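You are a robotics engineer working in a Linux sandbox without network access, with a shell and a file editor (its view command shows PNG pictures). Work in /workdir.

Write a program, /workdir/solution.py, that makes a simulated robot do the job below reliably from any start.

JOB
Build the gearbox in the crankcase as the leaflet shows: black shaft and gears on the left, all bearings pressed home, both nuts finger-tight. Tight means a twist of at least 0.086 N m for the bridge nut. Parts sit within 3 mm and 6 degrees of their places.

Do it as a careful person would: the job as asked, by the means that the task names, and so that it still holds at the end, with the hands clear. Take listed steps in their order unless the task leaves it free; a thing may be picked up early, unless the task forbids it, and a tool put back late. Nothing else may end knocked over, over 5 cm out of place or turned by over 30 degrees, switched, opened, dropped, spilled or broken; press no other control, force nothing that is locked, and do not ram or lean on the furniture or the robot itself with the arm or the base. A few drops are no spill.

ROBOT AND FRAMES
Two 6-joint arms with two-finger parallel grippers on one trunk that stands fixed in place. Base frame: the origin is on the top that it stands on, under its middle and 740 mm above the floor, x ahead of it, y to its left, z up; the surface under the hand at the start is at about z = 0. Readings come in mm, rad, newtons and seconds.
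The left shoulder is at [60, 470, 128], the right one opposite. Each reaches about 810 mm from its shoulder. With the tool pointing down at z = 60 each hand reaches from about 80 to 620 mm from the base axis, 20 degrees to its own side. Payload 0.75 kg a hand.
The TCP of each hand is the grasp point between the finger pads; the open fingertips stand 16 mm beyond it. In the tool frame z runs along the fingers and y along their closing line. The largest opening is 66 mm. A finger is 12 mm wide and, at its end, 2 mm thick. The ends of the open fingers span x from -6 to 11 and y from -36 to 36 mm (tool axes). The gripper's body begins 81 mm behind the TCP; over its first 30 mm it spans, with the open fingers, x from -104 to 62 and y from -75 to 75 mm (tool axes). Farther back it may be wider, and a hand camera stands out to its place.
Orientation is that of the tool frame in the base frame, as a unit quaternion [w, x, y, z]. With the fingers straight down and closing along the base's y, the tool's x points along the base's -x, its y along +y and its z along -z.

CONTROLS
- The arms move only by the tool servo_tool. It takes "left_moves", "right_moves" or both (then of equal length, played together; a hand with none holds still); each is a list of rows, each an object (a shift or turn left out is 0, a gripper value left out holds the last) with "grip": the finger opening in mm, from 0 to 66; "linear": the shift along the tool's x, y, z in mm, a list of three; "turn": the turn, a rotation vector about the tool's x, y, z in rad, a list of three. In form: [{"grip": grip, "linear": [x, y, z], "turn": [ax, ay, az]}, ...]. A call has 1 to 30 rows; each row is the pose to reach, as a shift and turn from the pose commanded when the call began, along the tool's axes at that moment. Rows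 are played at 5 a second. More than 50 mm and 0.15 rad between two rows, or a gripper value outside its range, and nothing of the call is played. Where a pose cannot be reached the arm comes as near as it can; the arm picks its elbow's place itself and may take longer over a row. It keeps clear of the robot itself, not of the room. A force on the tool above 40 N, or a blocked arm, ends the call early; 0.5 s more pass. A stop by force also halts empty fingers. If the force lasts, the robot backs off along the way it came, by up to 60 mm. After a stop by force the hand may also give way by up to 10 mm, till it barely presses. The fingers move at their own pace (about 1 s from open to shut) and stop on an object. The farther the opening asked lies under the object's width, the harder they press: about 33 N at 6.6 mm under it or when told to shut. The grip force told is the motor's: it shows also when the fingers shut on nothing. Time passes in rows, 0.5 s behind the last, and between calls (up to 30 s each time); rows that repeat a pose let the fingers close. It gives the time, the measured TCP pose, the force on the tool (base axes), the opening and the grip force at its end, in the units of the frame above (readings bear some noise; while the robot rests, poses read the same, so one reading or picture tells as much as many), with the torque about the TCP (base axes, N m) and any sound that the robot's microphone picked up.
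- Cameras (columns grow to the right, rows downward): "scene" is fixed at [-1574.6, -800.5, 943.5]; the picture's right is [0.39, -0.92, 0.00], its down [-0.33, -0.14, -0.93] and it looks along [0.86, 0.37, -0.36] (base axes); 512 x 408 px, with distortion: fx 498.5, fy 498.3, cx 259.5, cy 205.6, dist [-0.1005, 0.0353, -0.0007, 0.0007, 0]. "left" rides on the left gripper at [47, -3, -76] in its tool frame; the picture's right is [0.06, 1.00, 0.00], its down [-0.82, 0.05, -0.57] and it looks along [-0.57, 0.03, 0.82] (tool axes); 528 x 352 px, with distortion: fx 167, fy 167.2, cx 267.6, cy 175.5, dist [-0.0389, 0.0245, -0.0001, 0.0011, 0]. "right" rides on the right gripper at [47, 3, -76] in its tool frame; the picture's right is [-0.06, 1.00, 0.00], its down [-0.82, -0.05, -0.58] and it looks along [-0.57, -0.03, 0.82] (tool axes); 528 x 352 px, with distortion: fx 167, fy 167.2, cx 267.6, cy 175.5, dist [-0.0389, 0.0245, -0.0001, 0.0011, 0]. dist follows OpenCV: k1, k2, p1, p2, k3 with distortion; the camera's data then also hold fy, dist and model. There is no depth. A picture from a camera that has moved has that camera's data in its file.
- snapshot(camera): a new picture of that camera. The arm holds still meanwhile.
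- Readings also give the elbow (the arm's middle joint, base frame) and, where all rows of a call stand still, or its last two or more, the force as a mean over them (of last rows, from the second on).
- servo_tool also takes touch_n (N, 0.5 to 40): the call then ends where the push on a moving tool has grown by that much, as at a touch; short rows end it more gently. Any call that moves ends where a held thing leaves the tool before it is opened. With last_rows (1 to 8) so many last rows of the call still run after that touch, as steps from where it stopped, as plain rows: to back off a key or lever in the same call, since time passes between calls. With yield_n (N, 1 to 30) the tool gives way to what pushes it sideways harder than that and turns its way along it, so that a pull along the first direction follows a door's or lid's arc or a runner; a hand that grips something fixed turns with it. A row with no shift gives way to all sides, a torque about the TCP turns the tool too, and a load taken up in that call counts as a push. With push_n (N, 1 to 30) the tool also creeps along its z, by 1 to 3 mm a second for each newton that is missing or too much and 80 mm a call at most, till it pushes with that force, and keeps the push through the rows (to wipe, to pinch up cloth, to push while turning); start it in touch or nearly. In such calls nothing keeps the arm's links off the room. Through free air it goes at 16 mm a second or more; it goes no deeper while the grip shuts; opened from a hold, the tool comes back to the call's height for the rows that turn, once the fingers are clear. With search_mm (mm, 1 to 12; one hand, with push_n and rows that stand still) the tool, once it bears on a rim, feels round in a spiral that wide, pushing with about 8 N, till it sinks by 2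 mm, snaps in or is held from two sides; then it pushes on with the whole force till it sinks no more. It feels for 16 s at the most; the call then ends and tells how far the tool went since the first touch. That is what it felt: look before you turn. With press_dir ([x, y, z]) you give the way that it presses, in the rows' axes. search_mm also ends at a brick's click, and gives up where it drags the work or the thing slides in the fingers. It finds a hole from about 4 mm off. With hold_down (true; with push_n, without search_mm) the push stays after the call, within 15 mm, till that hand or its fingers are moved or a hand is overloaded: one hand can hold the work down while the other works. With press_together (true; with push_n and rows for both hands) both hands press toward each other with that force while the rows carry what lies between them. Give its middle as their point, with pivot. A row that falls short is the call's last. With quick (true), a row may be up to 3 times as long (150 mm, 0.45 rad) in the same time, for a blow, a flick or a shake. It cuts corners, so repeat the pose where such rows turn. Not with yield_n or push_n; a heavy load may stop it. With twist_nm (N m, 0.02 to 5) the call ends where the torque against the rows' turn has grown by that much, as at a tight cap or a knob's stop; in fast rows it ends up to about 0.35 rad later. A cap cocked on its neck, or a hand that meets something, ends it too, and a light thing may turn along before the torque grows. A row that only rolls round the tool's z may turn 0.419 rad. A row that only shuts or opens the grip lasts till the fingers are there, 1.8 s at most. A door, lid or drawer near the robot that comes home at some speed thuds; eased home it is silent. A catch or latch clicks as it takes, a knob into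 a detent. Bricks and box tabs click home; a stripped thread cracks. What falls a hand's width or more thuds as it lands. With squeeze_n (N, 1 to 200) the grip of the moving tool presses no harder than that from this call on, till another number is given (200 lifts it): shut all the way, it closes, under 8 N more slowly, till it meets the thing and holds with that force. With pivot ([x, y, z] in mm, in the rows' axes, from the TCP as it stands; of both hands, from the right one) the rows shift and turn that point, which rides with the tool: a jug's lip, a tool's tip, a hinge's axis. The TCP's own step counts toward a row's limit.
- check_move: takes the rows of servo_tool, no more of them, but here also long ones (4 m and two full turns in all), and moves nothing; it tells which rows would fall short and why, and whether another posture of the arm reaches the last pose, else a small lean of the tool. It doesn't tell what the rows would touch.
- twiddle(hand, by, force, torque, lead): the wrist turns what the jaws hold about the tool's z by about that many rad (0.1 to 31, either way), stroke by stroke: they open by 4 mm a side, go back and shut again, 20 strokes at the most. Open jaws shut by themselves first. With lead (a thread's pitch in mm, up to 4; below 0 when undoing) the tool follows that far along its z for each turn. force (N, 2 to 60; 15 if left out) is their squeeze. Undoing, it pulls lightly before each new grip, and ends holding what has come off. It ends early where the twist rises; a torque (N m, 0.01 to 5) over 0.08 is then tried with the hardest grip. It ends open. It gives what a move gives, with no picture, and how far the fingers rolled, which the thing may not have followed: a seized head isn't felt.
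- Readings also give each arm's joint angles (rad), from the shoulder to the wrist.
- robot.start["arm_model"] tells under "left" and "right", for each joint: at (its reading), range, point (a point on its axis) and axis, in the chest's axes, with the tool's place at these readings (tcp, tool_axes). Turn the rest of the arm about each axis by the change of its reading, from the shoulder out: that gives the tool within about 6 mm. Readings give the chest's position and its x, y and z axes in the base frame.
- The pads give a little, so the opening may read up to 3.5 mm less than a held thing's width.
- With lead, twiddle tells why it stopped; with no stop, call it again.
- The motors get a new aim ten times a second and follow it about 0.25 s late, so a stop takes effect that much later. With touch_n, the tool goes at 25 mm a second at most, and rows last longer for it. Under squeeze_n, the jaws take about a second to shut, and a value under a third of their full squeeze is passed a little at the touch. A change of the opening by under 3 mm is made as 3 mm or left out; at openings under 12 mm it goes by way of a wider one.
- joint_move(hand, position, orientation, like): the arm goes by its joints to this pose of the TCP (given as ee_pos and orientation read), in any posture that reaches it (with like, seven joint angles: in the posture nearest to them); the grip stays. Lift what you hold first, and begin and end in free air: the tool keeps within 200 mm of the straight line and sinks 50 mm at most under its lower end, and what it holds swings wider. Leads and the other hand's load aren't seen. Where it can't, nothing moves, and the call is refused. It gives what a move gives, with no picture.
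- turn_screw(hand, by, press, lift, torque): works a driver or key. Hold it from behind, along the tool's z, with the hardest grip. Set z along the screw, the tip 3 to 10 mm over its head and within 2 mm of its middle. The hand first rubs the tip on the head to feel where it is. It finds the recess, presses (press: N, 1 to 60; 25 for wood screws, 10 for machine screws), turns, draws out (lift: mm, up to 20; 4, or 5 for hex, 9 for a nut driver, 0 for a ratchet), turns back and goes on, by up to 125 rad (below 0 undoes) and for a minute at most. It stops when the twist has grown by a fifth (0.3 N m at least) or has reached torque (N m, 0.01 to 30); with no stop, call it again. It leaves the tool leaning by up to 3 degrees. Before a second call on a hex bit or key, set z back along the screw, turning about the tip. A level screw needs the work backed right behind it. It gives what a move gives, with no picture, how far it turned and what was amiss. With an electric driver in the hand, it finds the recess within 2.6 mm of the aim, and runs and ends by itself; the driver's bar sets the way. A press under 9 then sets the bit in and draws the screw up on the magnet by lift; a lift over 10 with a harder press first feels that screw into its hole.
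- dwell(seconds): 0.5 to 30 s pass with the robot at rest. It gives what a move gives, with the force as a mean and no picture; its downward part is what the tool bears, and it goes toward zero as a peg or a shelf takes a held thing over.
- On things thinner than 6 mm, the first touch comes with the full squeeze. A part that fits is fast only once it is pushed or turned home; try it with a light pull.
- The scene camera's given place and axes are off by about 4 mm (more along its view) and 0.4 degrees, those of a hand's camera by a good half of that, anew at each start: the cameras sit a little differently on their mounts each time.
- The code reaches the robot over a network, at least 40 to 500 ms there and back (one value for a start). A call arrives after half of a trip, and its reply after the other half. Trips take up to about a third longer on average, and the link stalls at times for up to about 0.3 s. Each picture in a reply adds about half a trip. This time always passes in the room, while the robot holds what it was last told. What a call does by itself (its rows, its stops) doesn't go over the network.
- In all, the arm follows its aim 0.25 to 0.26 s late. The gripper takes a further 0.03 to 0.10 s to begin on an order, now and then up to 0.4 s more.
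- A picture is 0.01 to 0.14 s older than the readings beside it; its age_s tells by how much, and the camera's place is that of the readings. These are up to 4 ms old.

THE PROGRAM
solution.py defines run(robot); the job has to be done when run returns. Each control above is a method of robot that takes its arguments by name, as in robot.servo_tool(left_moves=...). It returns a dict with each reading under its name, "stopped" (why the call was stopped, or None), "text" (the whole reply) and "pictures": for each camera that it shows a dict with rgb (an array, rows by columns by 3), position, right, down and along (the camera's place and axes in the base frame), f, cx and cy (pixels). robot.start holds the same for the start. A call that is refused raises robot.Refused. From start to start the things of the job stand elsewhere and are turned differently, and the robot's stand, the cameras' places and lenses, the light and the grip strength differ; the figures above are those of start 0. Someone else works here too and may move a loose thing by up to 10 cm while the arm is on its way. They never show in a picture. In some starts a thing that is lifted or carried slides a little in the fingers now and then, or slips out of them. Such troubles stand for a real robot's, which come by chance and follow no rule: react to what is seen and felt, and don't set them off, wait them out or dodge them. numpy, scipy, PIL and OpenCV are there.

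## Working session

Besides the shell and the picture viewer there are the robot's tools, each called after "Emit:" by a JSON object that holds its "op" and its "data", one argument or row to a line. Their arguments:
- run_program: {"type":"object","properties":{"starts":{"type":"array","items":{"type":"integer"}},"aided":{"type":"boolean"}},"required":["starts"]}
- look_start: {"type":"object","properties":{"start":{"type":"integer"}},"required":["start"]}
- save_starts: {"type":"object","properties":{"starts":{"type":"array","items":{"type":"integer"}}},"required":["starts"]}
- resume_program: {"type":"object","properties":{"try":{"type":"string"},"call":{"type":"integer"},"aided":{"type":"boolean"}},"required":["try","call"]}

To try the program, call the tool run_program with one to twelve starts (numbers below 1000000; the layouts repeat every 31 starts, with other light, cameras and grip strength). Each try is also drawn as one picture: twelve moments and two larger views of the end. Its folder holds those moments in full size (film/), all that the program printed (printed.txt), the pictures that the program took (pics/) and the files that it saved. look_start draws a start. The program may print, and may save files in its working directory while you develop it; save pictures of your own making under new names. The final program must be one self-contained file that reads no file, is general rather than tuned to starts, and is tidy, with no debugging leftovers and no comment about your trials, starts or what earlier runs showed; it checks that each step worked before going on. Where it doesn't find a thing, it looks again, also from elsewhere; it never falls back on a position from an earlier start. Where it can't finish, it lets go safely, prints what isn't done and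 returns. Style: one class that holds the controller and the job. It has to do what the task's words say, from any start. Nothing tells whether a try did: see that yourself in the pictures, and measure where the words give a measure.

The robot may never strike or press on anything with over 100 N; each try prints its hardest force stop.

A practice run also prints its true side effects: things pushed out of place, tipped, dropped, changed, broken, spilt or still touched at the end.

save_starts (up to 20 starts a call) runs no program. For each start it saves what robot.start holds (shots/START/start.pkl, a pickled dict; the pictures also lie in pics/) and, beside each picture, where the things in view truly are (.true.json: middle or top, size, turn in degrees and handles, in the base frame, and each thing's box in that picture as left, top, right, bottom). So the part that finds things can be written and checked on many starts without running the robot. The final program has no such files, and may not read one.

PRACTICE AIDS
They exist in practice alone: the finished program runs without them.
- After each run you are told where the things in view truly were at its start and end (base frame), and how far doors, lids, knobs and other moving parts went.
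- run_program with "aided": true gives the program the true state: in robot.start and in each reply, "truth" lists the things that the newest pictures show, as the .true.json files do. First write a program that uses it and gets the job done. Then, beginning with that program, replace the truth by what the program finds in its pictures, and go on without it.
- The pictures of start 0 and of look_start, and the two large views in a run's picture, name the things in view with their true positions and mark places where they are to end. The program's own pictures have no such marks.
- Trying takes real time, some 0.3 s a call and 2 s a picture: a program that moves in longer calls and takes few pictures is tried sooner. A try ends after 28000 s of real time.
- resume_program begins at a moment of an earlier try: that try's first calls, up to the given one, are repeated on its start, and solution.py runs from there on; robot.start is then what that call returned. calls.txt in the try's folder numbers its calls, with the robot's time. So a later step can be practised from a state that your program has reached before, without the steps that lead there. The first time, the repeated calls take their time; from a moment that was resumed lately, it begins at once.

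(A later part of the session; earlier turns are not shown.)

```bash
cd /workdir; ls; wc -l src/*; cat t_sv.py; cat off2.py
```

```text
__pycache__
an1.py
an10.py
an11.py
an12.py
an13.py
an14.py
an15.py
an16.py
an2.py
an20.py
an21.py
an3.py
an4.py
an5.py
an6.py
an7.py
an8.py
an9.py
ba0.py
ba1.py
ba2.py
ba3.py
build.py
dev.py
dev0.py
devrun.py
drop.py
dry.py
e1.py
e2.py
ed.py
ex.py
exp_bearing.py
gearbox.py
geo.py
inj.py
inj2.py
lg.sh
lint.py
log.txt
lst.py
mk.py
mont.py
off.py
off2.py
pics
rd.py
runs
sd.py
shots
slips.py
solution.py
src
src_v1
src_v2
src_v3
src_v4
src_v5
src_v6
src_v7
src_v8
src_v9
st.py
st2.py
start0
t.py
t1.py
t2.py
t3.py
t_99.py
t_a.py
t_b.py
t_b2.py
t_b3.py
t_b4.py
t_b5.py
t_board.py
t_c.py
t_c2.py
t_c3.py
t_case.py
t_case2.py
t_ch.py
t_ch2.py
t_ch3.py
t_ch4.py
t_ch5.py
t_d.py
t_det.py
t_exp.py
t_g.py
t_good.py
t_h.py
t_hand.py
t_insp.py
t_ms.py
t_pr.py
t_prof.py
t_s.py
t_sc.py
t_sd.py
t_sv.py
t_tint.py
t_tk.py
t_w.py
tx.py
v
vw.py
    94 src/10_head.py
   163 src/20_geometry.py
   103 src/22_parts.py
   181 src/25_solids.py
   564 src/30_vision.py
   125 src/40_motion.py
    81 src/45_routes.py
   112 src/50_survey.py
   204 src/52_finding.py
   121 src/55_planning.py
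   162 src/60_handling.py
   159 src/65_fitting.py
    62 src/70_job.py
  2131 total
"""survey replay: what is listed against the reference; true / best false score for each shaped part"""
from off2 import *
def one(s):
    job,vs=replay(*ALL[s]); D=[]; ag=gearbox.agreement; ds=gearbox.distinct; cur=[0]
    for v in vs: job.list_rings(v,RINGED)
    def ls(views,name,points):
        kind,fits=PARTS[name],[]
        for spread,shapes in job.guesses(views,name,points):
            for score,frame in islice((sh for sh in distinct(kind,shapes) if job.vacant(name,sh[1])),10):
                frame,share=agreement(views,kind,frame,spread); fits.append((share+score/2,frame)); D.append((name,score,share,middle(kind,frame)))
            fits.sort(key=lambda fit:-fit[0])
            for score,frame in fits:
                if score>kind.sure and job.missing(name) and job.vacant(name,frame): job.things.append(thing_of(name,frame))
            if not job.missing(name): break
        return []
    job.list_shapes=ls; job.take_stock(vs); out='%3d (%2d)'%(s,s%31)
    for name in SHAPED:
        ref=reference(s,name); near=lambda p,q:np.linalg.norm(p-q)<10
        good=[max([sh+x/2 for n,x,sh,p in D if n==name and near(p,q)]+[0]) for q in ref]
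        bad=max([sh+x/2 for n,x,sh,p in D if n==name and all(np.linalg.norm(p-q)>25 for q in ref)]+[0])
        out+=' %s %.2f/%.2f'%(name[:4],min(good+[9]),bad)
    out+=' '+str([k for k in PARTS if job.missing(k)] or '')
    out+=''.join(' WRONG '+fdesc(t.name,t.frame) for t in job.things if min([np.linalg.norm(middle(PARTS[t.name],t.frame)-q) for q in reference(s,t.name)]+[99])>8)
    return out
if __name__=='__main__':
    from multiprocessing import Pool
    with Pool(2) as p:
        for o in p.imap(one,[int(a) for a in sys.argv[1:]] or sorted(ALL)): print(o,flush=True)
"""survey replay over all distinct starts"""
import os,re,json
os.environ.setdefault('OMP_NUM_THREADS','1'); os.environ.setdefault('OPENBLAS_NUM_THREADS','1')
from off import *
import gearbox
ALL={}
for d in sorted(glob.glob('/workdir/runs/0[4-9]*_start*')):
    r=os.path.basename(d); s=int(r.split('start')[1])
    if int(r[:3])>=45 and glob.glob(d+'/state_*.pkl') and os.path.exists(d+'/views/0004.pkl')+os.path.exists(d+'/views/0002.pkl')+os.path.exists(d+'/views/0003.pkl'):
        m=re.search(r'^(\d+) t=\d+ EXPLORED',open(d+'/log.txt').read(),re.M)
        if m and int(r[:3])>=45: ALL[s]=(r,int(m.group(1)))
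def listed(r):
    out=[]
    for l in open(f'/workdir/runs/{r}/log.txt').read().split('EXPLORED')[1].split('\n')[1:]:
        m=re.match(r'^     ([a-z ]+) \[(.*?)\] tilt (\S+)',l)
        if not m: break
        out.append((m.group(1),np.array(m.group(2).split(),float),float(m.group(3))))
    return out
def case_of(r): return np.array(re.search(r'case \[(.*?)\]',open(f'/workdir/runs/{r}/log.txt').read()).group(1).split(),float)
def reference(s,name):
    """places of that part in this start's layout, from all its runs, in this start's calibrated frame"""
    mine=listed(ALL[s][0]); ring=lambda L:{n:p for n,p,_ in L if 'gear' in n}; A=ring(mine); P=[]
    for t in ALL:
        if t%31==s%31:
            L=listed(ALL[t][0]); B=ring(L); k=[n for n in A if n in B]
            a,b=np.polyfit([B[n][:2]@(1,1j) for n in k],[A[n][:2]@(1,1j) for n in k],1)
            for n,p,tilt in L:
                if n==name: z=p[:2]@(1,1j)*a+b; P.append(np.array([z.real,z.imag,p[2]]))
    K=[]
    for p in P:
        g=[k for k in K if np.linalg.norm(k[0]-p)<12]
        g[0].append(p) if g else K.append([p])
    return [np.median(k,0) for k in sorted(K,key=len,reverse=True)[:PARTS[name].count]]
if __name__=='__main__':
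    print(len(ALL),sorted(ALL)); print([s for s in ALL if len(reference(s,'nut'))<2])
```

```bash
cd /workdir; cat src/40* src/45* src/50*
```

```text
class Gearbox:
    """The controller of the two arms, and the job."""

    def __init__(self, robot):
        self.robot = robot
        self.arms = [self.new_arm(side) for side in ("left", "right")]
        self.case, self.case_views, self.snapped = None, [], False
        self.things, self.fitted, self.sightings, self.duds, self.leads = [], [], [], [], {}
        self.far_bench, self.walls = np.zeros(FAR_BENCH.shape[:2]), []
        self.note(robot.start)
        for arm in self.arms:
            arm.command = arm.angles.copy()
            arm.mount = invert(chain(arm, arm.angles)[0]) @ camera_of(robot.start["pictures"][arm.side])

    # Moving.

    def new_arm(self, side):
        model, chest = self.robot.start["arm_model"][side], np.round(self.robot.start["chest position"])
        points = np.array(model["point"])[JOINTS] + chest
        return Record(side=side, sign=1 if side == "left" else -1, axes=unit(np.array(model["axis"])[JOINTS]),
                      points=points, zero=np.array(model["at"])[JOINTS], limits=np.array(model["range"])[JOINTS],
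                      tool=pose(model["tcp"] + chest, square(model["tool_axes"])), shoulder=points[1],
                      calibration=np.zeros(len(CALIBRATION_SPREAD)), held=None, load=None, way=None, parked=False,
                      sense=np.sign(np.dot(model["axis"][6], model["tool_axes"][2])), tip=TIP * Z,
                      ways=np.zeros(6), steps=0, fix=pose(), midline=0.0)

    def note(self, reply):
        """Takes over a reply's readings; the tool's pose gives steadier angles than the joints' own."""
        for arm in self.arms:
            w, x, y, z = reply[arm.side + "_orientation"]
            tool = pose(reply[arm.side + "_ee_pos"], Rotation.from_quat([x, y, z, w]).as_matrix())
            angles = np.array(reply[arm.side + "_joint angles"])[JOINTS]
            solved = solve_chain(arm, tool, angles)
            arm.angles = angles if solved is None else solved
            arm.width = reply[arm.side + "_gripper_width"]
            arm.force = np.array(reply[arm.side + "_wrist_force"])

    def call(self, control, **arguments):
        self.reply = getattr(self.robot, control)(**arguments)
        self.note(self.reply)
        self.snapped |= "snap" in self.reply["text"]
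        return self.reply["stopped"]

    def play(self, arm, waypoints, grip=None, rest=1, stride=45.0, **options):
        """Commands the arm through these joint angles; gives the reason if it was stopped."""
        path, arm.steps = [arm.command], 0
        for goal in waypoints:
            path += list(np.linspace(path[-1], goal, rows_between(arm, path[-1], goal, stride) + 1)[1:])
        path = path[1:] or path
        for first in range(0, len(path), 20):
            chunk = path[first:first + 20] + [path[-1]] * (rest if first + 20 >= len(path) else 0)
            origin = invert(chain(arm, arm.command)[0])
            steps = [origin @ chain(arm, angles)[0] for angles in chunk]
            rows = [{"linear": step[:3, 3].tolist(), "turn": turn_vector(step[:3, :3]).tolist()} for step in steps]
            if grip is not None:
                rows = [dict(row, grip=float(grip)) for row in rows]
            stopped = self.call("servo_tool", **{arm.side + "_moves": rows}, **options)
            arm.command = arm.angles.copy() if stopped else chunk[-1]
            if arm.load and arm.width < PARTS[arm.load.name].width - 5:
                raise Failure(f"the {self.lose(arm).name} slipped in the fingers")
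            if stopped:
                return stopped
        return None

    def roll(self, arm, *angles, pace=.4, **options):
        """Turns the hand about its own axis to one angle after the other; gives the reason if it was stopped."""
        rows = [{"turn": [0, 0, part]} for start, end in zip((0, *angles), angles)
                for part in np.linspace(start, end, 2 + int(abs(end - start) / pace))[1:].tolist()]
        stopped = self.call("servo_tool", **{arm.side + "_moves": rows + rows[-1:]}, **options)
        arm.command = arm.angles.copy() if stopped else arm.command + np.eye(6)[5] * angles[-1] * arm.sense
        return stopped

    def reach(self, arm, goal):
        angles = joint_angles(arm, goal, 15)
        if angles is None:
            raise Failure(f"the {arm.side} arm is at the end of its reach")
        return angles

    def shift(self, arm, goal, force=(0, 0, 0), via=(), **options):
        """Moves to the goal, each joint being commanded past it by its friction and by what the force takes."""
        angles, start = self.reach(arm, goal), via[-1] if len(via) else arm.angles
        tool, axes, points = chain(arm, angles)
        load = twists(axes, points, tool[:3, 3])[:3].T @ force / STIFFNESS
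        ahead = angles + load - start
        lead = np.sign(ahead) * DEAD_BAND * (np.abs(ahead) > STILL)
        return self.play(arm, [*via, start + lead, angles + load + lead], **options)

    def steer(self, arm, goal, via=(), **options):
        """A move in free air, after which the way that each joint went tells where its command lies."""
        start = via[-1] if len(via) else arm.angles
        stopped = self.shift(arm, goal, via=via, **options)
        if not stopped and np.linalg.norm(arm.force * (.5, .5, 1)) > CONTACT:
            return "blocked"
        if not stopped:
            arm.ways = np.sign(arm.angles - start) * (np.abs(arm.angles - start) > 2 * STILL)
            arm.command = arm.angles + np.where(arm.ways, arm.ways * DEAD_BAND,
                                                np.clip(arm.command - arm.angles, -DEAD_BAND, DEAD_BAND))
        return stopped

    def lower(self, arm, goal, *heights, **options):
        """Comes down to these heights over the goal, step by step, and gives how far it is off the last.

        The joints keep their ways, so that their slack stays the same and the scatter of the steps averages out.
        Waist and shoulder would lose a small turn in their friction; the other joints make up for them."""
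        for height in heights:
            stop, start, steps = shifted(goal, Z * height), arm.angles, min(arm.steps + 1, 4)
            angles, shoulder = self.reach(arm, stop), self.reach(arm, goal)[1] - start[1]
            still, sinking = np.zeros(6, bool), shoulder > -3 * DEAD_BAND[1]
            still[0] = abs(angles[0] - start[0]) < (1.5 if steps == 1 else 4) * DEAD_BAND[0]
            still[1] = sinking and (angles[1] < start[1] if arm.ways[1] > 0 else shoulder < DEAD_BAND[1])
            tool, axes, points = chain(arm, angles + arm.calibration[5:11])
            slopes = twists(axes, points, carry(tool, arm.tip)) * np.array([1, 1, 1, 20, 20, 20])[:, None]
            angles[~still] += np.linalg.lstsq(slopes[:, ~still], slopes @ ((angles - start) * still), rcond=None)[0]
            ways = np.where(np.abs(angles - start) > REVERSAL, np.sign(angles - start), arm.ways)
            ways[1] = 1 if sinking else -1
            arm.ways = np.where(still, arm.ways, ways)
            held = np.r_[(arm.command[0] + start[0]) / 2, arm.command[1:]]
            self.play(arm, [np.where(still, held, angles + ways * DEAD_BAND)], **{"stride": 10, **options})
            going = ((arm.angles - start) * ways > 2 * STILL) & ~still
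            slack = arm.command - arm.angles
            error = ways * going * DEAD_BAND - slack
            arm.command = np.where(going | (DEAD_BAND < DEAD_BAND[0]), arm.command + error / np.r_[1, [steps] * 5],
                                   arm.angles + np.clip(slack, -DEAD_BAND, DEAD_BAND))
            arm.steps = steps
        return carry(self.tool(arm), arm.tip) - carry(stop, arm.tip)

    # Keeping clear.

    def fixtures(self):
        """The solids of the robot and the gearbox."""
        found = [solid(pose(600 * Z), 50, 600)] + ([] if self.case is None else case_solids(self.case))
        for arm in self.arms:
            foot = arm.shoulder * (1, 1, 0)
            found += [solid(pose(foot + 75 * Z), 115, 75), solid(pose(foot + 190 * Z), 85, 190)]
        return found + [body for thing in self.fitted for body in solids_of(PARTS[thing.name], thing.frame)]

    def solids(self, skip=None, walls=True):
        """All that stands on the bench, as far as it is known."""
        found = self.fixtures() + self.walls * walls
        for thing in self.things:
            if thing is not skip and not any(thing is arm.load for arm in self.arms):
                found += solids_of(PARTS[thing.name], thing.frame)
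        return np.array(found)

    def shape(self, arm, grip=None):
        """Balls that fill the hand and its load, in the tool's frame, while the fingers move to that opening."""
        if arm.load:
            return np.r_[hand_balls(arm.width), carry_balls(arm.held, balls_of(PARTS[arm.load.name]))]
        grip = arm.width if grip is None else grip
        widths = np.linspace(grip, arm.width, 1 + int((abs(grip - arm.width) + 17) / 20))
        return np.vstack([hand_balls(width) for width in widths])

    def raised(self, arm, angles, height):
        """The joint angles with the hand and its load over that height, drawn in if need be."""
        tool = true_tool(arm, angles)
        balls = carry_balls(tool, self.shape(arm))
        rise = max(0, height - (balls[:, 2] - balls[:, 3]).min())
        inward = unit((arm.shoulder - tool[:3, 3]) * (1, 1, 0))
        for drawn in range(0, 200, 20):
            found = joint_angles(arm, shifted(tool, Z * rise + inward * drawn))
            if found is not None:
                return found
        return angles

    def home(self, arm):
        return tool_pose(arm.shoulder * (1, 1, 0) + (270, -40 * arm.sign, 265), 0)

    def route(self, arm, angles, gap, heights):
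        """The stops of the lowest way to these joint angles that keeps its margin, which is less next to its ends."""
        def spare(via):
            stops = [arm.angles, *via, angles]
            path = np.vstack([np.linspace(a, b, 2 + rows_between(arm, a, b, 18)) for a, b in zip(stops, stops[1:])])
            gaps = np.array([gap(posture) for posture in path])
            places = np.array([chain(arm, posture)[0][:2, 3] for posture in path])
            margins = [gaps[end] - 2 + .15 * np.linalg.norm(places - places[end], axis=1) for end in (0, -1)]
            return (gaps - np.minimum(MARGIN, np.min(margins, 0))).min()

        routes = [[]] if len(heights) > 1 else []
        for height in heights:
            up, over = self.raised(arm, arm.angles, height), self.raised(arm, angles, height)
            routes += [[up], [over], [up, over]] if len(heights) > 1 else [[up, over]]
        routes.append([up, joint_angles(arm, self.home(arm)), over])
        via = next((route for route in routes if spare(route) > 0), None)
        return [stop for stop in (max(routes, key=spare) if via is None else via) for _ in range(2)]

    def travel(self, arm, goal, grip=None, room=-np.inf):
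        """Goes to a pose if it has that room, by a high way if the low one proves blocked; tells whether it did."""
        angles, shape = joint_angles(arm, goal), self.shape(arm, grip)
        solids = np.r_[self.solids(), [solid(pose(), 3000, 100)]]

        def gap(posture):
            return clearance(arm_balls(arm, posture, shape), solids)

        if angles is None or gap(angles) < room:
            return False
        for other in self.arms:
            if other is not arm and not other.parked:
                self.park(other)
        arm.parked = False
        return any(not self.steer(arm, goal, via=self.route(arm, angles, gap, heights), rest=3, grip=grip)
                   for heights in (ROUTE_HEIGHTS, ROUTE_HEIGHTS[-1:]))

    def park(self, arm):
        arm.parked = True
        self.travel(arm, self.home(arm))
        arm.parked = True

    # Looking and calibrating.

    def look(self, arm):
        """A new picture of the arm's camera, with where that camera truly is."""
        picture = self.robot.snapshot(camera=arm.side)["pictures"][arm.side]
        angles = solve_chain(arm, camera_of(picture) @ invert(arm.mount), arm.angles)
        if angles is not None:
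            arm.angles = angles
        lens = Record(focal=np.array([picture["f"], picture["fy"]]), centre=np.array([picture["cx"], picture["cy"]]),
                      distortion=picture["dist"])
        rgb = np.asarray(picture["rgb"], np.float32)
        view = Record(arm=arm, angles=arm.angles, width=arm.width, camera=true_camera(arm, arm.angles)[0],
                      lens=lens, rgb=rgb, colours=against_bench(rgb), screens=np.array(self.fixtures()))
        view.clear = clear_of_fingers(view)
        return view

    def look_from(self, arm, position, yaw, lean=0.0, roll=0.0):
        goal = tool_pose(position, yaw, lean) @ pose(axes=turn(X * roll))
        return self.look(arm) if self.travel(arm, goal) else None

    def record(self, view, marks, rays):
        """Keeps rays to bolt holes (by number) or parts for the calibration, and fits it anew."""
        if marks:
            self.sightings.append(Record(arm=view.arm, angles=view.angles, marks=marks, rays=np.array(rays)))
            self.calibrate()
            view.camera = true_camera(view.arm, view.angles)[0]

    def calibrate(self):
        """Fits both arms' errors and the places of the crankcase and the parts to all the sightings."""
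        size = len(CALIBRATION_SPREAD)
        parts = {id(mark): mark for seen in self.sightings for mark in seen.marks if isinstance(mark, Record)}
        columns = {key: 2 * size + 3 + 2 * index for index, key in enumerate(parts)}
        spread = np.r_[CALIBRATION_SPREAD, CALIBRATION_SPREAD, np.full(3 + 2 * len(parts), 1e3)]
        for scale in (8, 2, .8, .8):
            normal, pull = np.diag(spread ** -2), np.zeros(len(spread))
            pull[:2 * size] = -np.concatenate([arm.calibration for arm in self.arms]) / spread[:2 * size] ** 2
            holes = bolt_holes(self.case)
            for seen in self.sightings:
                camera, slopes = true_camera(seen.arm, seen.angles)
                points = np.array([mark.frame[:3, 3] if id(mark) in parts else holes[mark] for mark in seen.marks])
                rays = seen.rays @ camera[:3, :3].T
                hits = camera[:3, 3] + rays * ((points[:, 2] - camera[2, 3]) / rays[:, 2])[:, None]
                doubt = np.linalg.norm(hits - camera[:3, 3], axis=1) / -rays[:, 2] / 900 + .15
                weights = robust(np.linalg.norm(points - hits, axis=1), scale * doubt / .4) / doubt
                for axis in (0, 1):
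                    rows, first = np.zeros((len(points), len(spread))), 0 if seen.arm is self.arms[0] else size
                    rows[:, first:first + size] = plane_slopes(camera, hits, np.eye(3)[[axis] * len(hits)]) @ slopes
                    for row, mark, point in zip(rows, seen.marks, points):
                        if id(mark) in parts:
                            row[columns[id(mark)] + axis] = -1
                        else:
                            row[2 * size + axis] = -1
                            row[2 * size + 2] = -np.cross(Z, point - self.case[:3, 3])[axis]
                    rows *= weights[:, None]
                    normal += rows.T @ rows
                    pull += rows.T @ ((points - hits)[:, axis] * weights)
            change = np.linalg.solve(normal, pull)
            for index, arm in enumerate(self.arms):
                arm.calibration = arm.calibration + change[index * size:(index + 1) * size]
            x, y, yaw = change[2 * size:2 * size + 3]
            self.case = nudged(self.case, np.array([x, y, 0, 0, 0, yaw]))
            for key, part in parts.items():
                part.frame = shifted(part.frame, np.r_[change[columns[key]:columns[key] + 2], 0])

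    def sight_case(self, view):
        """Records the bolt holes that show in the view; gives their number."""
        if self.case is not None and sum(seen.arm is view.arm for seen in self.sightings) >= 3:
            rays = track_bolt_holes(view, self.case, 8)
        else:
            centre = np.r_[CASE_AHEAD, view.camera[1, 3], 0] if self.case is None else self.case[:3, 3]
            match = match_bolt_holes(view, centre, 230)
            if match is None:
                return 0
            rays = match[1]
            if self.case is None:
                self.case = match[0]
        self.record(view, list(rays), list(rays.values()))
        return len(rays)

    def sight_rings(self, view):
        """Lists the ringed parts that show in the view, and records them."""
        found = self.list_rings(view, RINGED)
        self.record(view, [thing for thing, _ in found], [rays_to(view, frame[:3, 3]) for _, frame in found])

    def find_case(self, arm):
        """Scans along the bench till the crankcase's holes show."""
        first = [] if self.case is None else [self.case[1, 3]] * 2
        for index, side in enumerate(first + [arm.sign * side for side in (60, -60, 180, 0, 120, -120, 260, -180)]):
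            for swing in (-.6, .9):
                view = self.look_at(np.array([CASE_AHEAD, side, RIM_Z]), arm.sign * swing * (1 + index % 2), [arm], 150)
                if view and self.sight_case(view):
                    return True
        return False

    def survey(self, arm):
        """Views of the crankcase and of the arm's half of the bench, with the wrist turned all ways."""
        if not self.find_case(arm):
            raise Failure("the crankcase was not found", ATTEMPTS // 2)
        views = []
        for stand in CASE_STANDS + BENCH_STANDS:
            ahead, side, swing, lean, roll = stand
            if stand in CASE_STANDS:
                point = carry(self.case, (ahead, arm.sign * side, RIM_Z))
                view = self.look_at(point, arm.sign * swing, [arm], 135, lean, arm.sign * roll)
            else:
                view = self.look_from(arm, (ahead, arm.sign * side, 170), arm.sign * swing, lean, arm.sign * roll)
            if view:
                self.sight_case(view)
                self.sight_rings(view)
                views.append(view)
        return views
```

```bash
cd /workdir; cat src/52* src/70*
```

```text
    # Finding the parts.

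    def sight_bench(self, view):
        """Puts up walls where the far side of the bench is hidden by something unlisted, such as the leaflet."""
        seen = in_sight(view, FAR_BENCH) & (np.linalg.norm(FAR_BENCH - view.camera[:3, 3], axis=2) < 500)
        listed = gaps_to(FAR_BENCH + 3 * Z, self.solids(walls=False)) < 6
        self.far_bench += seen * (np.maximum(sample(view, tinted(view.colours, BENCH_TINT), FAR_BENCH), listed) - .4)
        hidden = ndimage.binary_opening(self.far_bench <= 0, np.ones((4, 17)))
        fronts, self.walls = np.where(hidden.any(0), hidden.argmax(0), -9), []
        for run in np.split(np.arange(len(fronts)), np.flatnonzero(np.abs(np.diff(fronts)) > 3) + 1):
            if len(run) > 8 and fronts[run[0]] >= 0:
                x, y, _ = FAR_BENCH[fronts[run], run].T
                foot = pose((x.mean(), y.mean(), 0), turn(-Z * np.polyfit(y, x, 1)[0]) @ turn(Y * LEAFLET_LEAN))
                self.walls.append(solid(foot @ pose((22, 0, 310)), 5, 310, 55, np.ptp(y) + 5))

    def doubts(self, name, frame):
        """How often a part was thought to be in this place and was not."""
        return sum(dud == name and np.linalg.norm(middle(PARTS[name], frame) - place) < 10 for dud, place in self.duds)

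    def vacant(self, name, frame):
        """Whether a part could be in this place, most of which nothing else takes up."""
        axis = carry(frame, np.outer(np.linspace(-.1, -.9, 5), Z * PARTS[name].height))
        return np.median(gaps_to(axis, self.solids(walls=False))) > 0 and not self.doubts(name, frame)

    def list_rings(self, view, names):
        """Enters those of these ringed parts that show in the view into the list; gives each with its pose as seen."""
        found = []
        for name, _, guess in rings_in(view, names, view.camera[:3, 3] * (1, 1, 0), min(300, 1.2 * view.camera[2, 3])):
            frame = measure(view, PARTS[name], [guess], FLAT)
            if frame is not None:
                alike = [thing for thing in self.loose(name) if np.linalg.norm(thing.frame[:3, 3] - frame[:3, 3]) < 25]
                if not alike and self.vacant(name, frame):
                    alike = [thing_of(name, frame)]
                    self.things += alike
                found += [(thing, frame) for thing in alike[:1]]
        return found

    def guesses(self, views, name, points):
        """Lists of (score, frame) for a part, the likelier ways for it to stand first, each with its spread."""
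        kind = PARTS[name]
        if "shaft" in name:
            yield FLAT, [(.6, resting(kind, carry(board.frame, (x, 0, 0)) * (1, 1, 0) + BOARD_FOOT * Z))
                         for board in self.loose("board") for x in (-BOARD_HOLE, BOARD_HOLE)]
        yield FLAT, shapes_in(views, kind, 0, points)
        if "shaft" in name:
            tilts = side_tilt(kind) - np.array([0, .25])
            yield ASKEW, [shape for tilt in tilts for shape in shapes_in(views, kind, tilt, points)]
            yield ASKEW, shapes_in(views, kind, tilts[0], points + PARTS["board"].height * Z)

    def list_shapes(self, views, name, points):
        """Enters the missing parts of that name into the list, if their silhouettes show on a grid of the bench.

        Gives the places where they show less clearly."""
        kind, fits = PARTS[name], []
        for spread, shapes in self.guesses(views, name, points):
            for score, frame in islice((shape for shape in distinct(kind, shapes) if self.vacant(name, shape[1])), 10):
                frame, share = agreement(views, kind, frame, spread)
                fits.append((share + score / 2, frame))
            fits.sort(key=lambda fit: -fit[0])
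            for score, frame in fits:
                if score > kind.sure and self.missing(name) and self.vacant(name, frame):
                    self.things.append(thing_of(name, frame))
            if not self.missing(name):
                break
        return [middle(kind, frame) * (1, 1, 0) for _, frame in distinct(kind, fits) if self.vacant(name, frame)]

    def loose(self, name):
        return [thing for thing in self.things if thing.name == name]

    def missing(self, name):
        return PARTS[name].count > sum(thing.name == name for thing in self.things + self.fitted)

    def forget(self, thing, dud=False):
        """Takes a thing off the list; the search for it will begin at its last place."""
        place = middle(PARTS[thing.name], thing.frame)
        self.things = [other for other in self.things if other is not thing]
        self.leads[thing.name] = [place * (1, 1, 0)]
        self.duds += [(thing.name, place)] * dud

    def look_at(self, point, swing=0.0, arms=None, height=155, lean=0.0, roll=0.0):
        """A view from over a point, from the side that swing chooses; None where no arm gets there."""
        for arm in arms or sorted(self.arms, key=lambda arm: np.linalg.norm(point - arm.shoulder)):
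            x, y, _ = point - arm.shoulder
            for more, turned in ((0, 0), (.25, 0), (0, 1), (0, -1), (.5, 0), (.75, 0), (.5, -swing)):
                wrist = pose(axes=turn(X * roll) @ turn(-Z * (swing + turned)))
                goal = tool_pose(point, np.arctan2(y, x), lean + more) @ wrist
                if self.travel(arm, goal @ pose(-Z * height / np.cos(lean + more)), grip=OPEN, room=10):
                    return self.look(arm)
        return None

    def look_round(self, point, heights):
        """Slantwise views of a point from all sides, from the first of the heights that has room.

        The crankshaft's hole is left out of them, since it looks like a black part."""
        views, arms = [], sorted(self.arms, key=lambda arm: np.linalg.norm(point - arm.shoulder))
        for yaw in np.arange(-2.5, 2.6, 1.25):
            for height, arm, lean in product(heights, arms, (.4, .2, 0, -.25)):
                if self.travel(arm, tool_pose(point, yaw, lean) @ pose(-Z * height), grip=OPEN, room=12):
                    views.append(self.sight_site(arm))
                    views[-1].clear &= clear_of(views[-1], [carry(self.case, circle(16) * CRANK_HOLE + CRANK)])
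                    break
        return views

    def strays(self, name, point, half, heights, guesses=()):
        """The likeliest poses of a part within half of a point, however it lies there, as (score, frame)."""
        kind, views, fits = PARTS[name], self.look_round(point, heights), []
        if len(views) > 1:
            found = strays_in(views, kind, point, half, self.solids(walls=False), posts_of(self.case))
            for score, frame in [*guesses, *islice(distinct(kind, found), 10)]:
                frame, share = agreement(views, kind, frame, ANYHOW)
                fits.append((share + score / 2, righted(kind, frame)))
        known = np.array([middle(PARTS[thing.name], thing.frame) for thing in self.things + self.fitted])
        return [(score, frame) for score, frame in distinct(kind, fits)
                if self.doubts(name, frame) < 3 and np.linalg.norm(known - middle(kind, frame), axis=1).min() > 6]

    def examine(self, name, guess):
        """Looks closely at where a part seems to be; gives it as it lies, or None."""
        kind = PARTS[name]
        fits = self.strays(name, middle(kind, guess), 18, np.array([70, 110, 150]) + kind.height / 2, [(.7, guess)])
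        if not fits or fits[0][0] < kind.sure:
            return None
        frame = fits[0][1]
        centre, foot = middle(kind, frame), lowest(kind, frame)
        propped = clearance(carry_balls(frame, balls_of(kind)), self.solids(walls=False)) < 4
        if foot < 3 and tilt_of(frame) < (.15 if propped else .7):
            return thing_of(name, resting(kind, centre * (1, 1, 0), heading(frame)))
        if np.linalg.norm((posts_of(self.case) - centre)[:, :2], axis=1).min() < 8:
            return thing_of(name, frame, rise=max(20, 140 - foot))
        return thing_of(name, frame, rise=55, slant=True) if foot > 20 else thing_of(name, frame)

    def scan(self, name, points, swings):
        """Looks from over these points for parts on the bench. Once the work has begun, they may have toppled."""
        views = []
        for point, swing in product(points, swings):
            view = self.missing(name) and self.look_at(point, swing)
            if view:
                views.append(view)
                self.sight_bench(view)
                self.list_rings(view, list(filter(self.missing, RINGED)))
                known = len(self.things)
                if not PARTS[name].rings:
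                    self.list_shapes(views[-6:], name, grid(point, 260, MAP_STEP))
                if self.fitted:
                    self.things, fresh = self.things[:known], self.things[known:]
                    self.things += [not lies(thing.frame) and self.examine(name, thing.frame) or thing
                                    for thing in fresh]

    def hunt(self, name, points):
        """Looks round these points for parts that have fallen and lie anyhow."""
        for point in points:
            if self.missing(name):
                for score, frame in self.strays(name, point * (1, 1, 0) + RIM_Z * Z, 125, (140, 170))[:3]:
                    if score > .55 and self.missing(name):
                        thing = self.examine(name, frame)
                        self.things += [thing] if thing else []
                        self.duds += [] if thing else [(name, middle(PARTS[name], frame))]

    def compare(self, name):
        """Looks for a steel shaft in the crankcase, whose colour it has, by taking the survey's views anew."""
        pairs = [(view, self.look(view.arm)) for view in sorted(self.case_views, key=lambda view: view.arm.sign)
                 if self.travel(view.arm, true_tool(view.arm, view.angles), grip=OPEN, room=10)]
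        kind, case = PARTS[name], case_solids(self.case)
        points = grid(carry(self.case, (45, 0, RIM_Z - 2)), 150, MAP_STEP)
        fitted = [body for thing in self.fitted for body in solids_of(PARTS[thing.name], thing.frame)]
        bare = (gaps_to(points - 18 * Z, case) < 4) & (gaps_to(points - 8 * Z, fitted) > 2)
        for _, point, yaw in streaks_in(brightening(pairs, points) * bare, kind, points):
            frame = bedded(kind, point, yaw, case + fitted)
            if self.doubts(name, frame) < 2:
                self.things.append(thing_of(name, frame, rise=55, slant=True, vague=True))
                return

    def search(self, name):
        """Looks for the missing parts of that name, first where they are likely to be; tells whether all were found."""
        likely, crankcase = self.leads.get(name, []), carry(self.case, 45 * X)
        centre = likely[0] if self.fitted and likely else crankcase

        def bench(step):
            points = [point for point in grid((320, 0, 0), 680, step).reshape(-1, 3) if 70 < point[0] < 600]
            return sorted(points, key=lambda point: np.linalg.norm(point - centre))

        near = [point for point in likely if np.linalg.norm(point - crankcase) > 110] + [crankcase] * bool(likely)
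        self.scan(name, likely, (.8, -.8, 2.2))
        if name == "output shaft" and self.fitted and self.missing(name):
            self.compare(name)
        self.hunt(name, near if self.fitted else [])
        self.scan(name, bench(170), (.8, -.8))
        self.hunt(name, ([] if self.fitted else near) + bench(225)[:2 if "shaft" in name else None])
        return not self.missing(name)

    def take_stock(self, views):
        """Lists the parts without rings that show in these views of the whole bench."""
        for view in views:
            view.camera = true_camera(view.arm, view.angles)[0]
        self.case_views = sorted(views, key=lambda view: -merit(view, bolt_holes(self.case)).sum())[:12]
        bench = grid((350, 0, 0), 760, MAP_STEP)
        for name in SHAPED:
            self.leads[name] = self.list_shapes(views, name, bench[np.abs(bench[:, 0, 0] - 350) < 330])[:2]
        for view in views:
            self.sight_bench(view)

    def explore(self):
        """Calibrates the arms and lists what lies on the bench."""
        self.take_stock([view for arm in self.arms for view in self.survey(arm)])

    # The job.

    def recover(self):
        """After a step that failed: sets down what a hand still holds."""
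        for arm in self.arms:
            if arm.load:
                _, yaw, spot = self.best_spot(arm.load, arm.way, [])
                if spot is None:
                    self.lose(arm)
                else:
                    self.put_down(arm, spot, yaw)

    def clear_fallen(self, step):
        """Lays a shaft that lies on its side where it is easy to take, since it may hide or pin another part."""
        for thing in self.loose(step.name):
            if lies(thing.frame):
                place = thing.frame[:3, 3] * (1, 1, 0)
                self.relay(thing, self.fittings(step, step.leans))
                view = self.look_at(place)
                if view:
                    self.list_rings(view, list(filter(self.missing, RINGED)))

    def attempt(self, action, *arguments):
        """Tries an action again and again, with empty hands; tells whether it worked."""
        used = 0
        while used < ATTEMPTS:
            try:
                self.recover()
                action(*arguments)
                return True
            except (Failure, self.robot.Refused) as failure:
                used += getattr(failure, "weight", 1)
                print(f"Trouble: {failure}.")
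        return False

    def lay_out(self, steps):
        """Makes sure that every part is on the list before the first one is fitted."""
        for step in steps:
            step.frame = self.case @ step.place
        for step in steps:
            if "shaft" in step.name:
                self.search(step.name)
                self.attempt(self.clear_fallen, step)
        for name in dict.fromkeys(step.name for step in steps):
            self.search(name)

    def retire(self):
        for arm in self.arms:
            self.park(arm)

    def run(self):
        steps = leaflet_steps()
        if self.attempt(self.explore) and self.attempt(self.lay_out, steps):
            while steps and self.attempt(self.fit, steps[0]):
                steps.pop(0)
        self.attempt(self.retire)
        print(f"Not fitted: {', '.join(step.name for step in steps)}." if steps else "The gearbox is built.")


def run(robot):
    Gearbox(robot).run()
```

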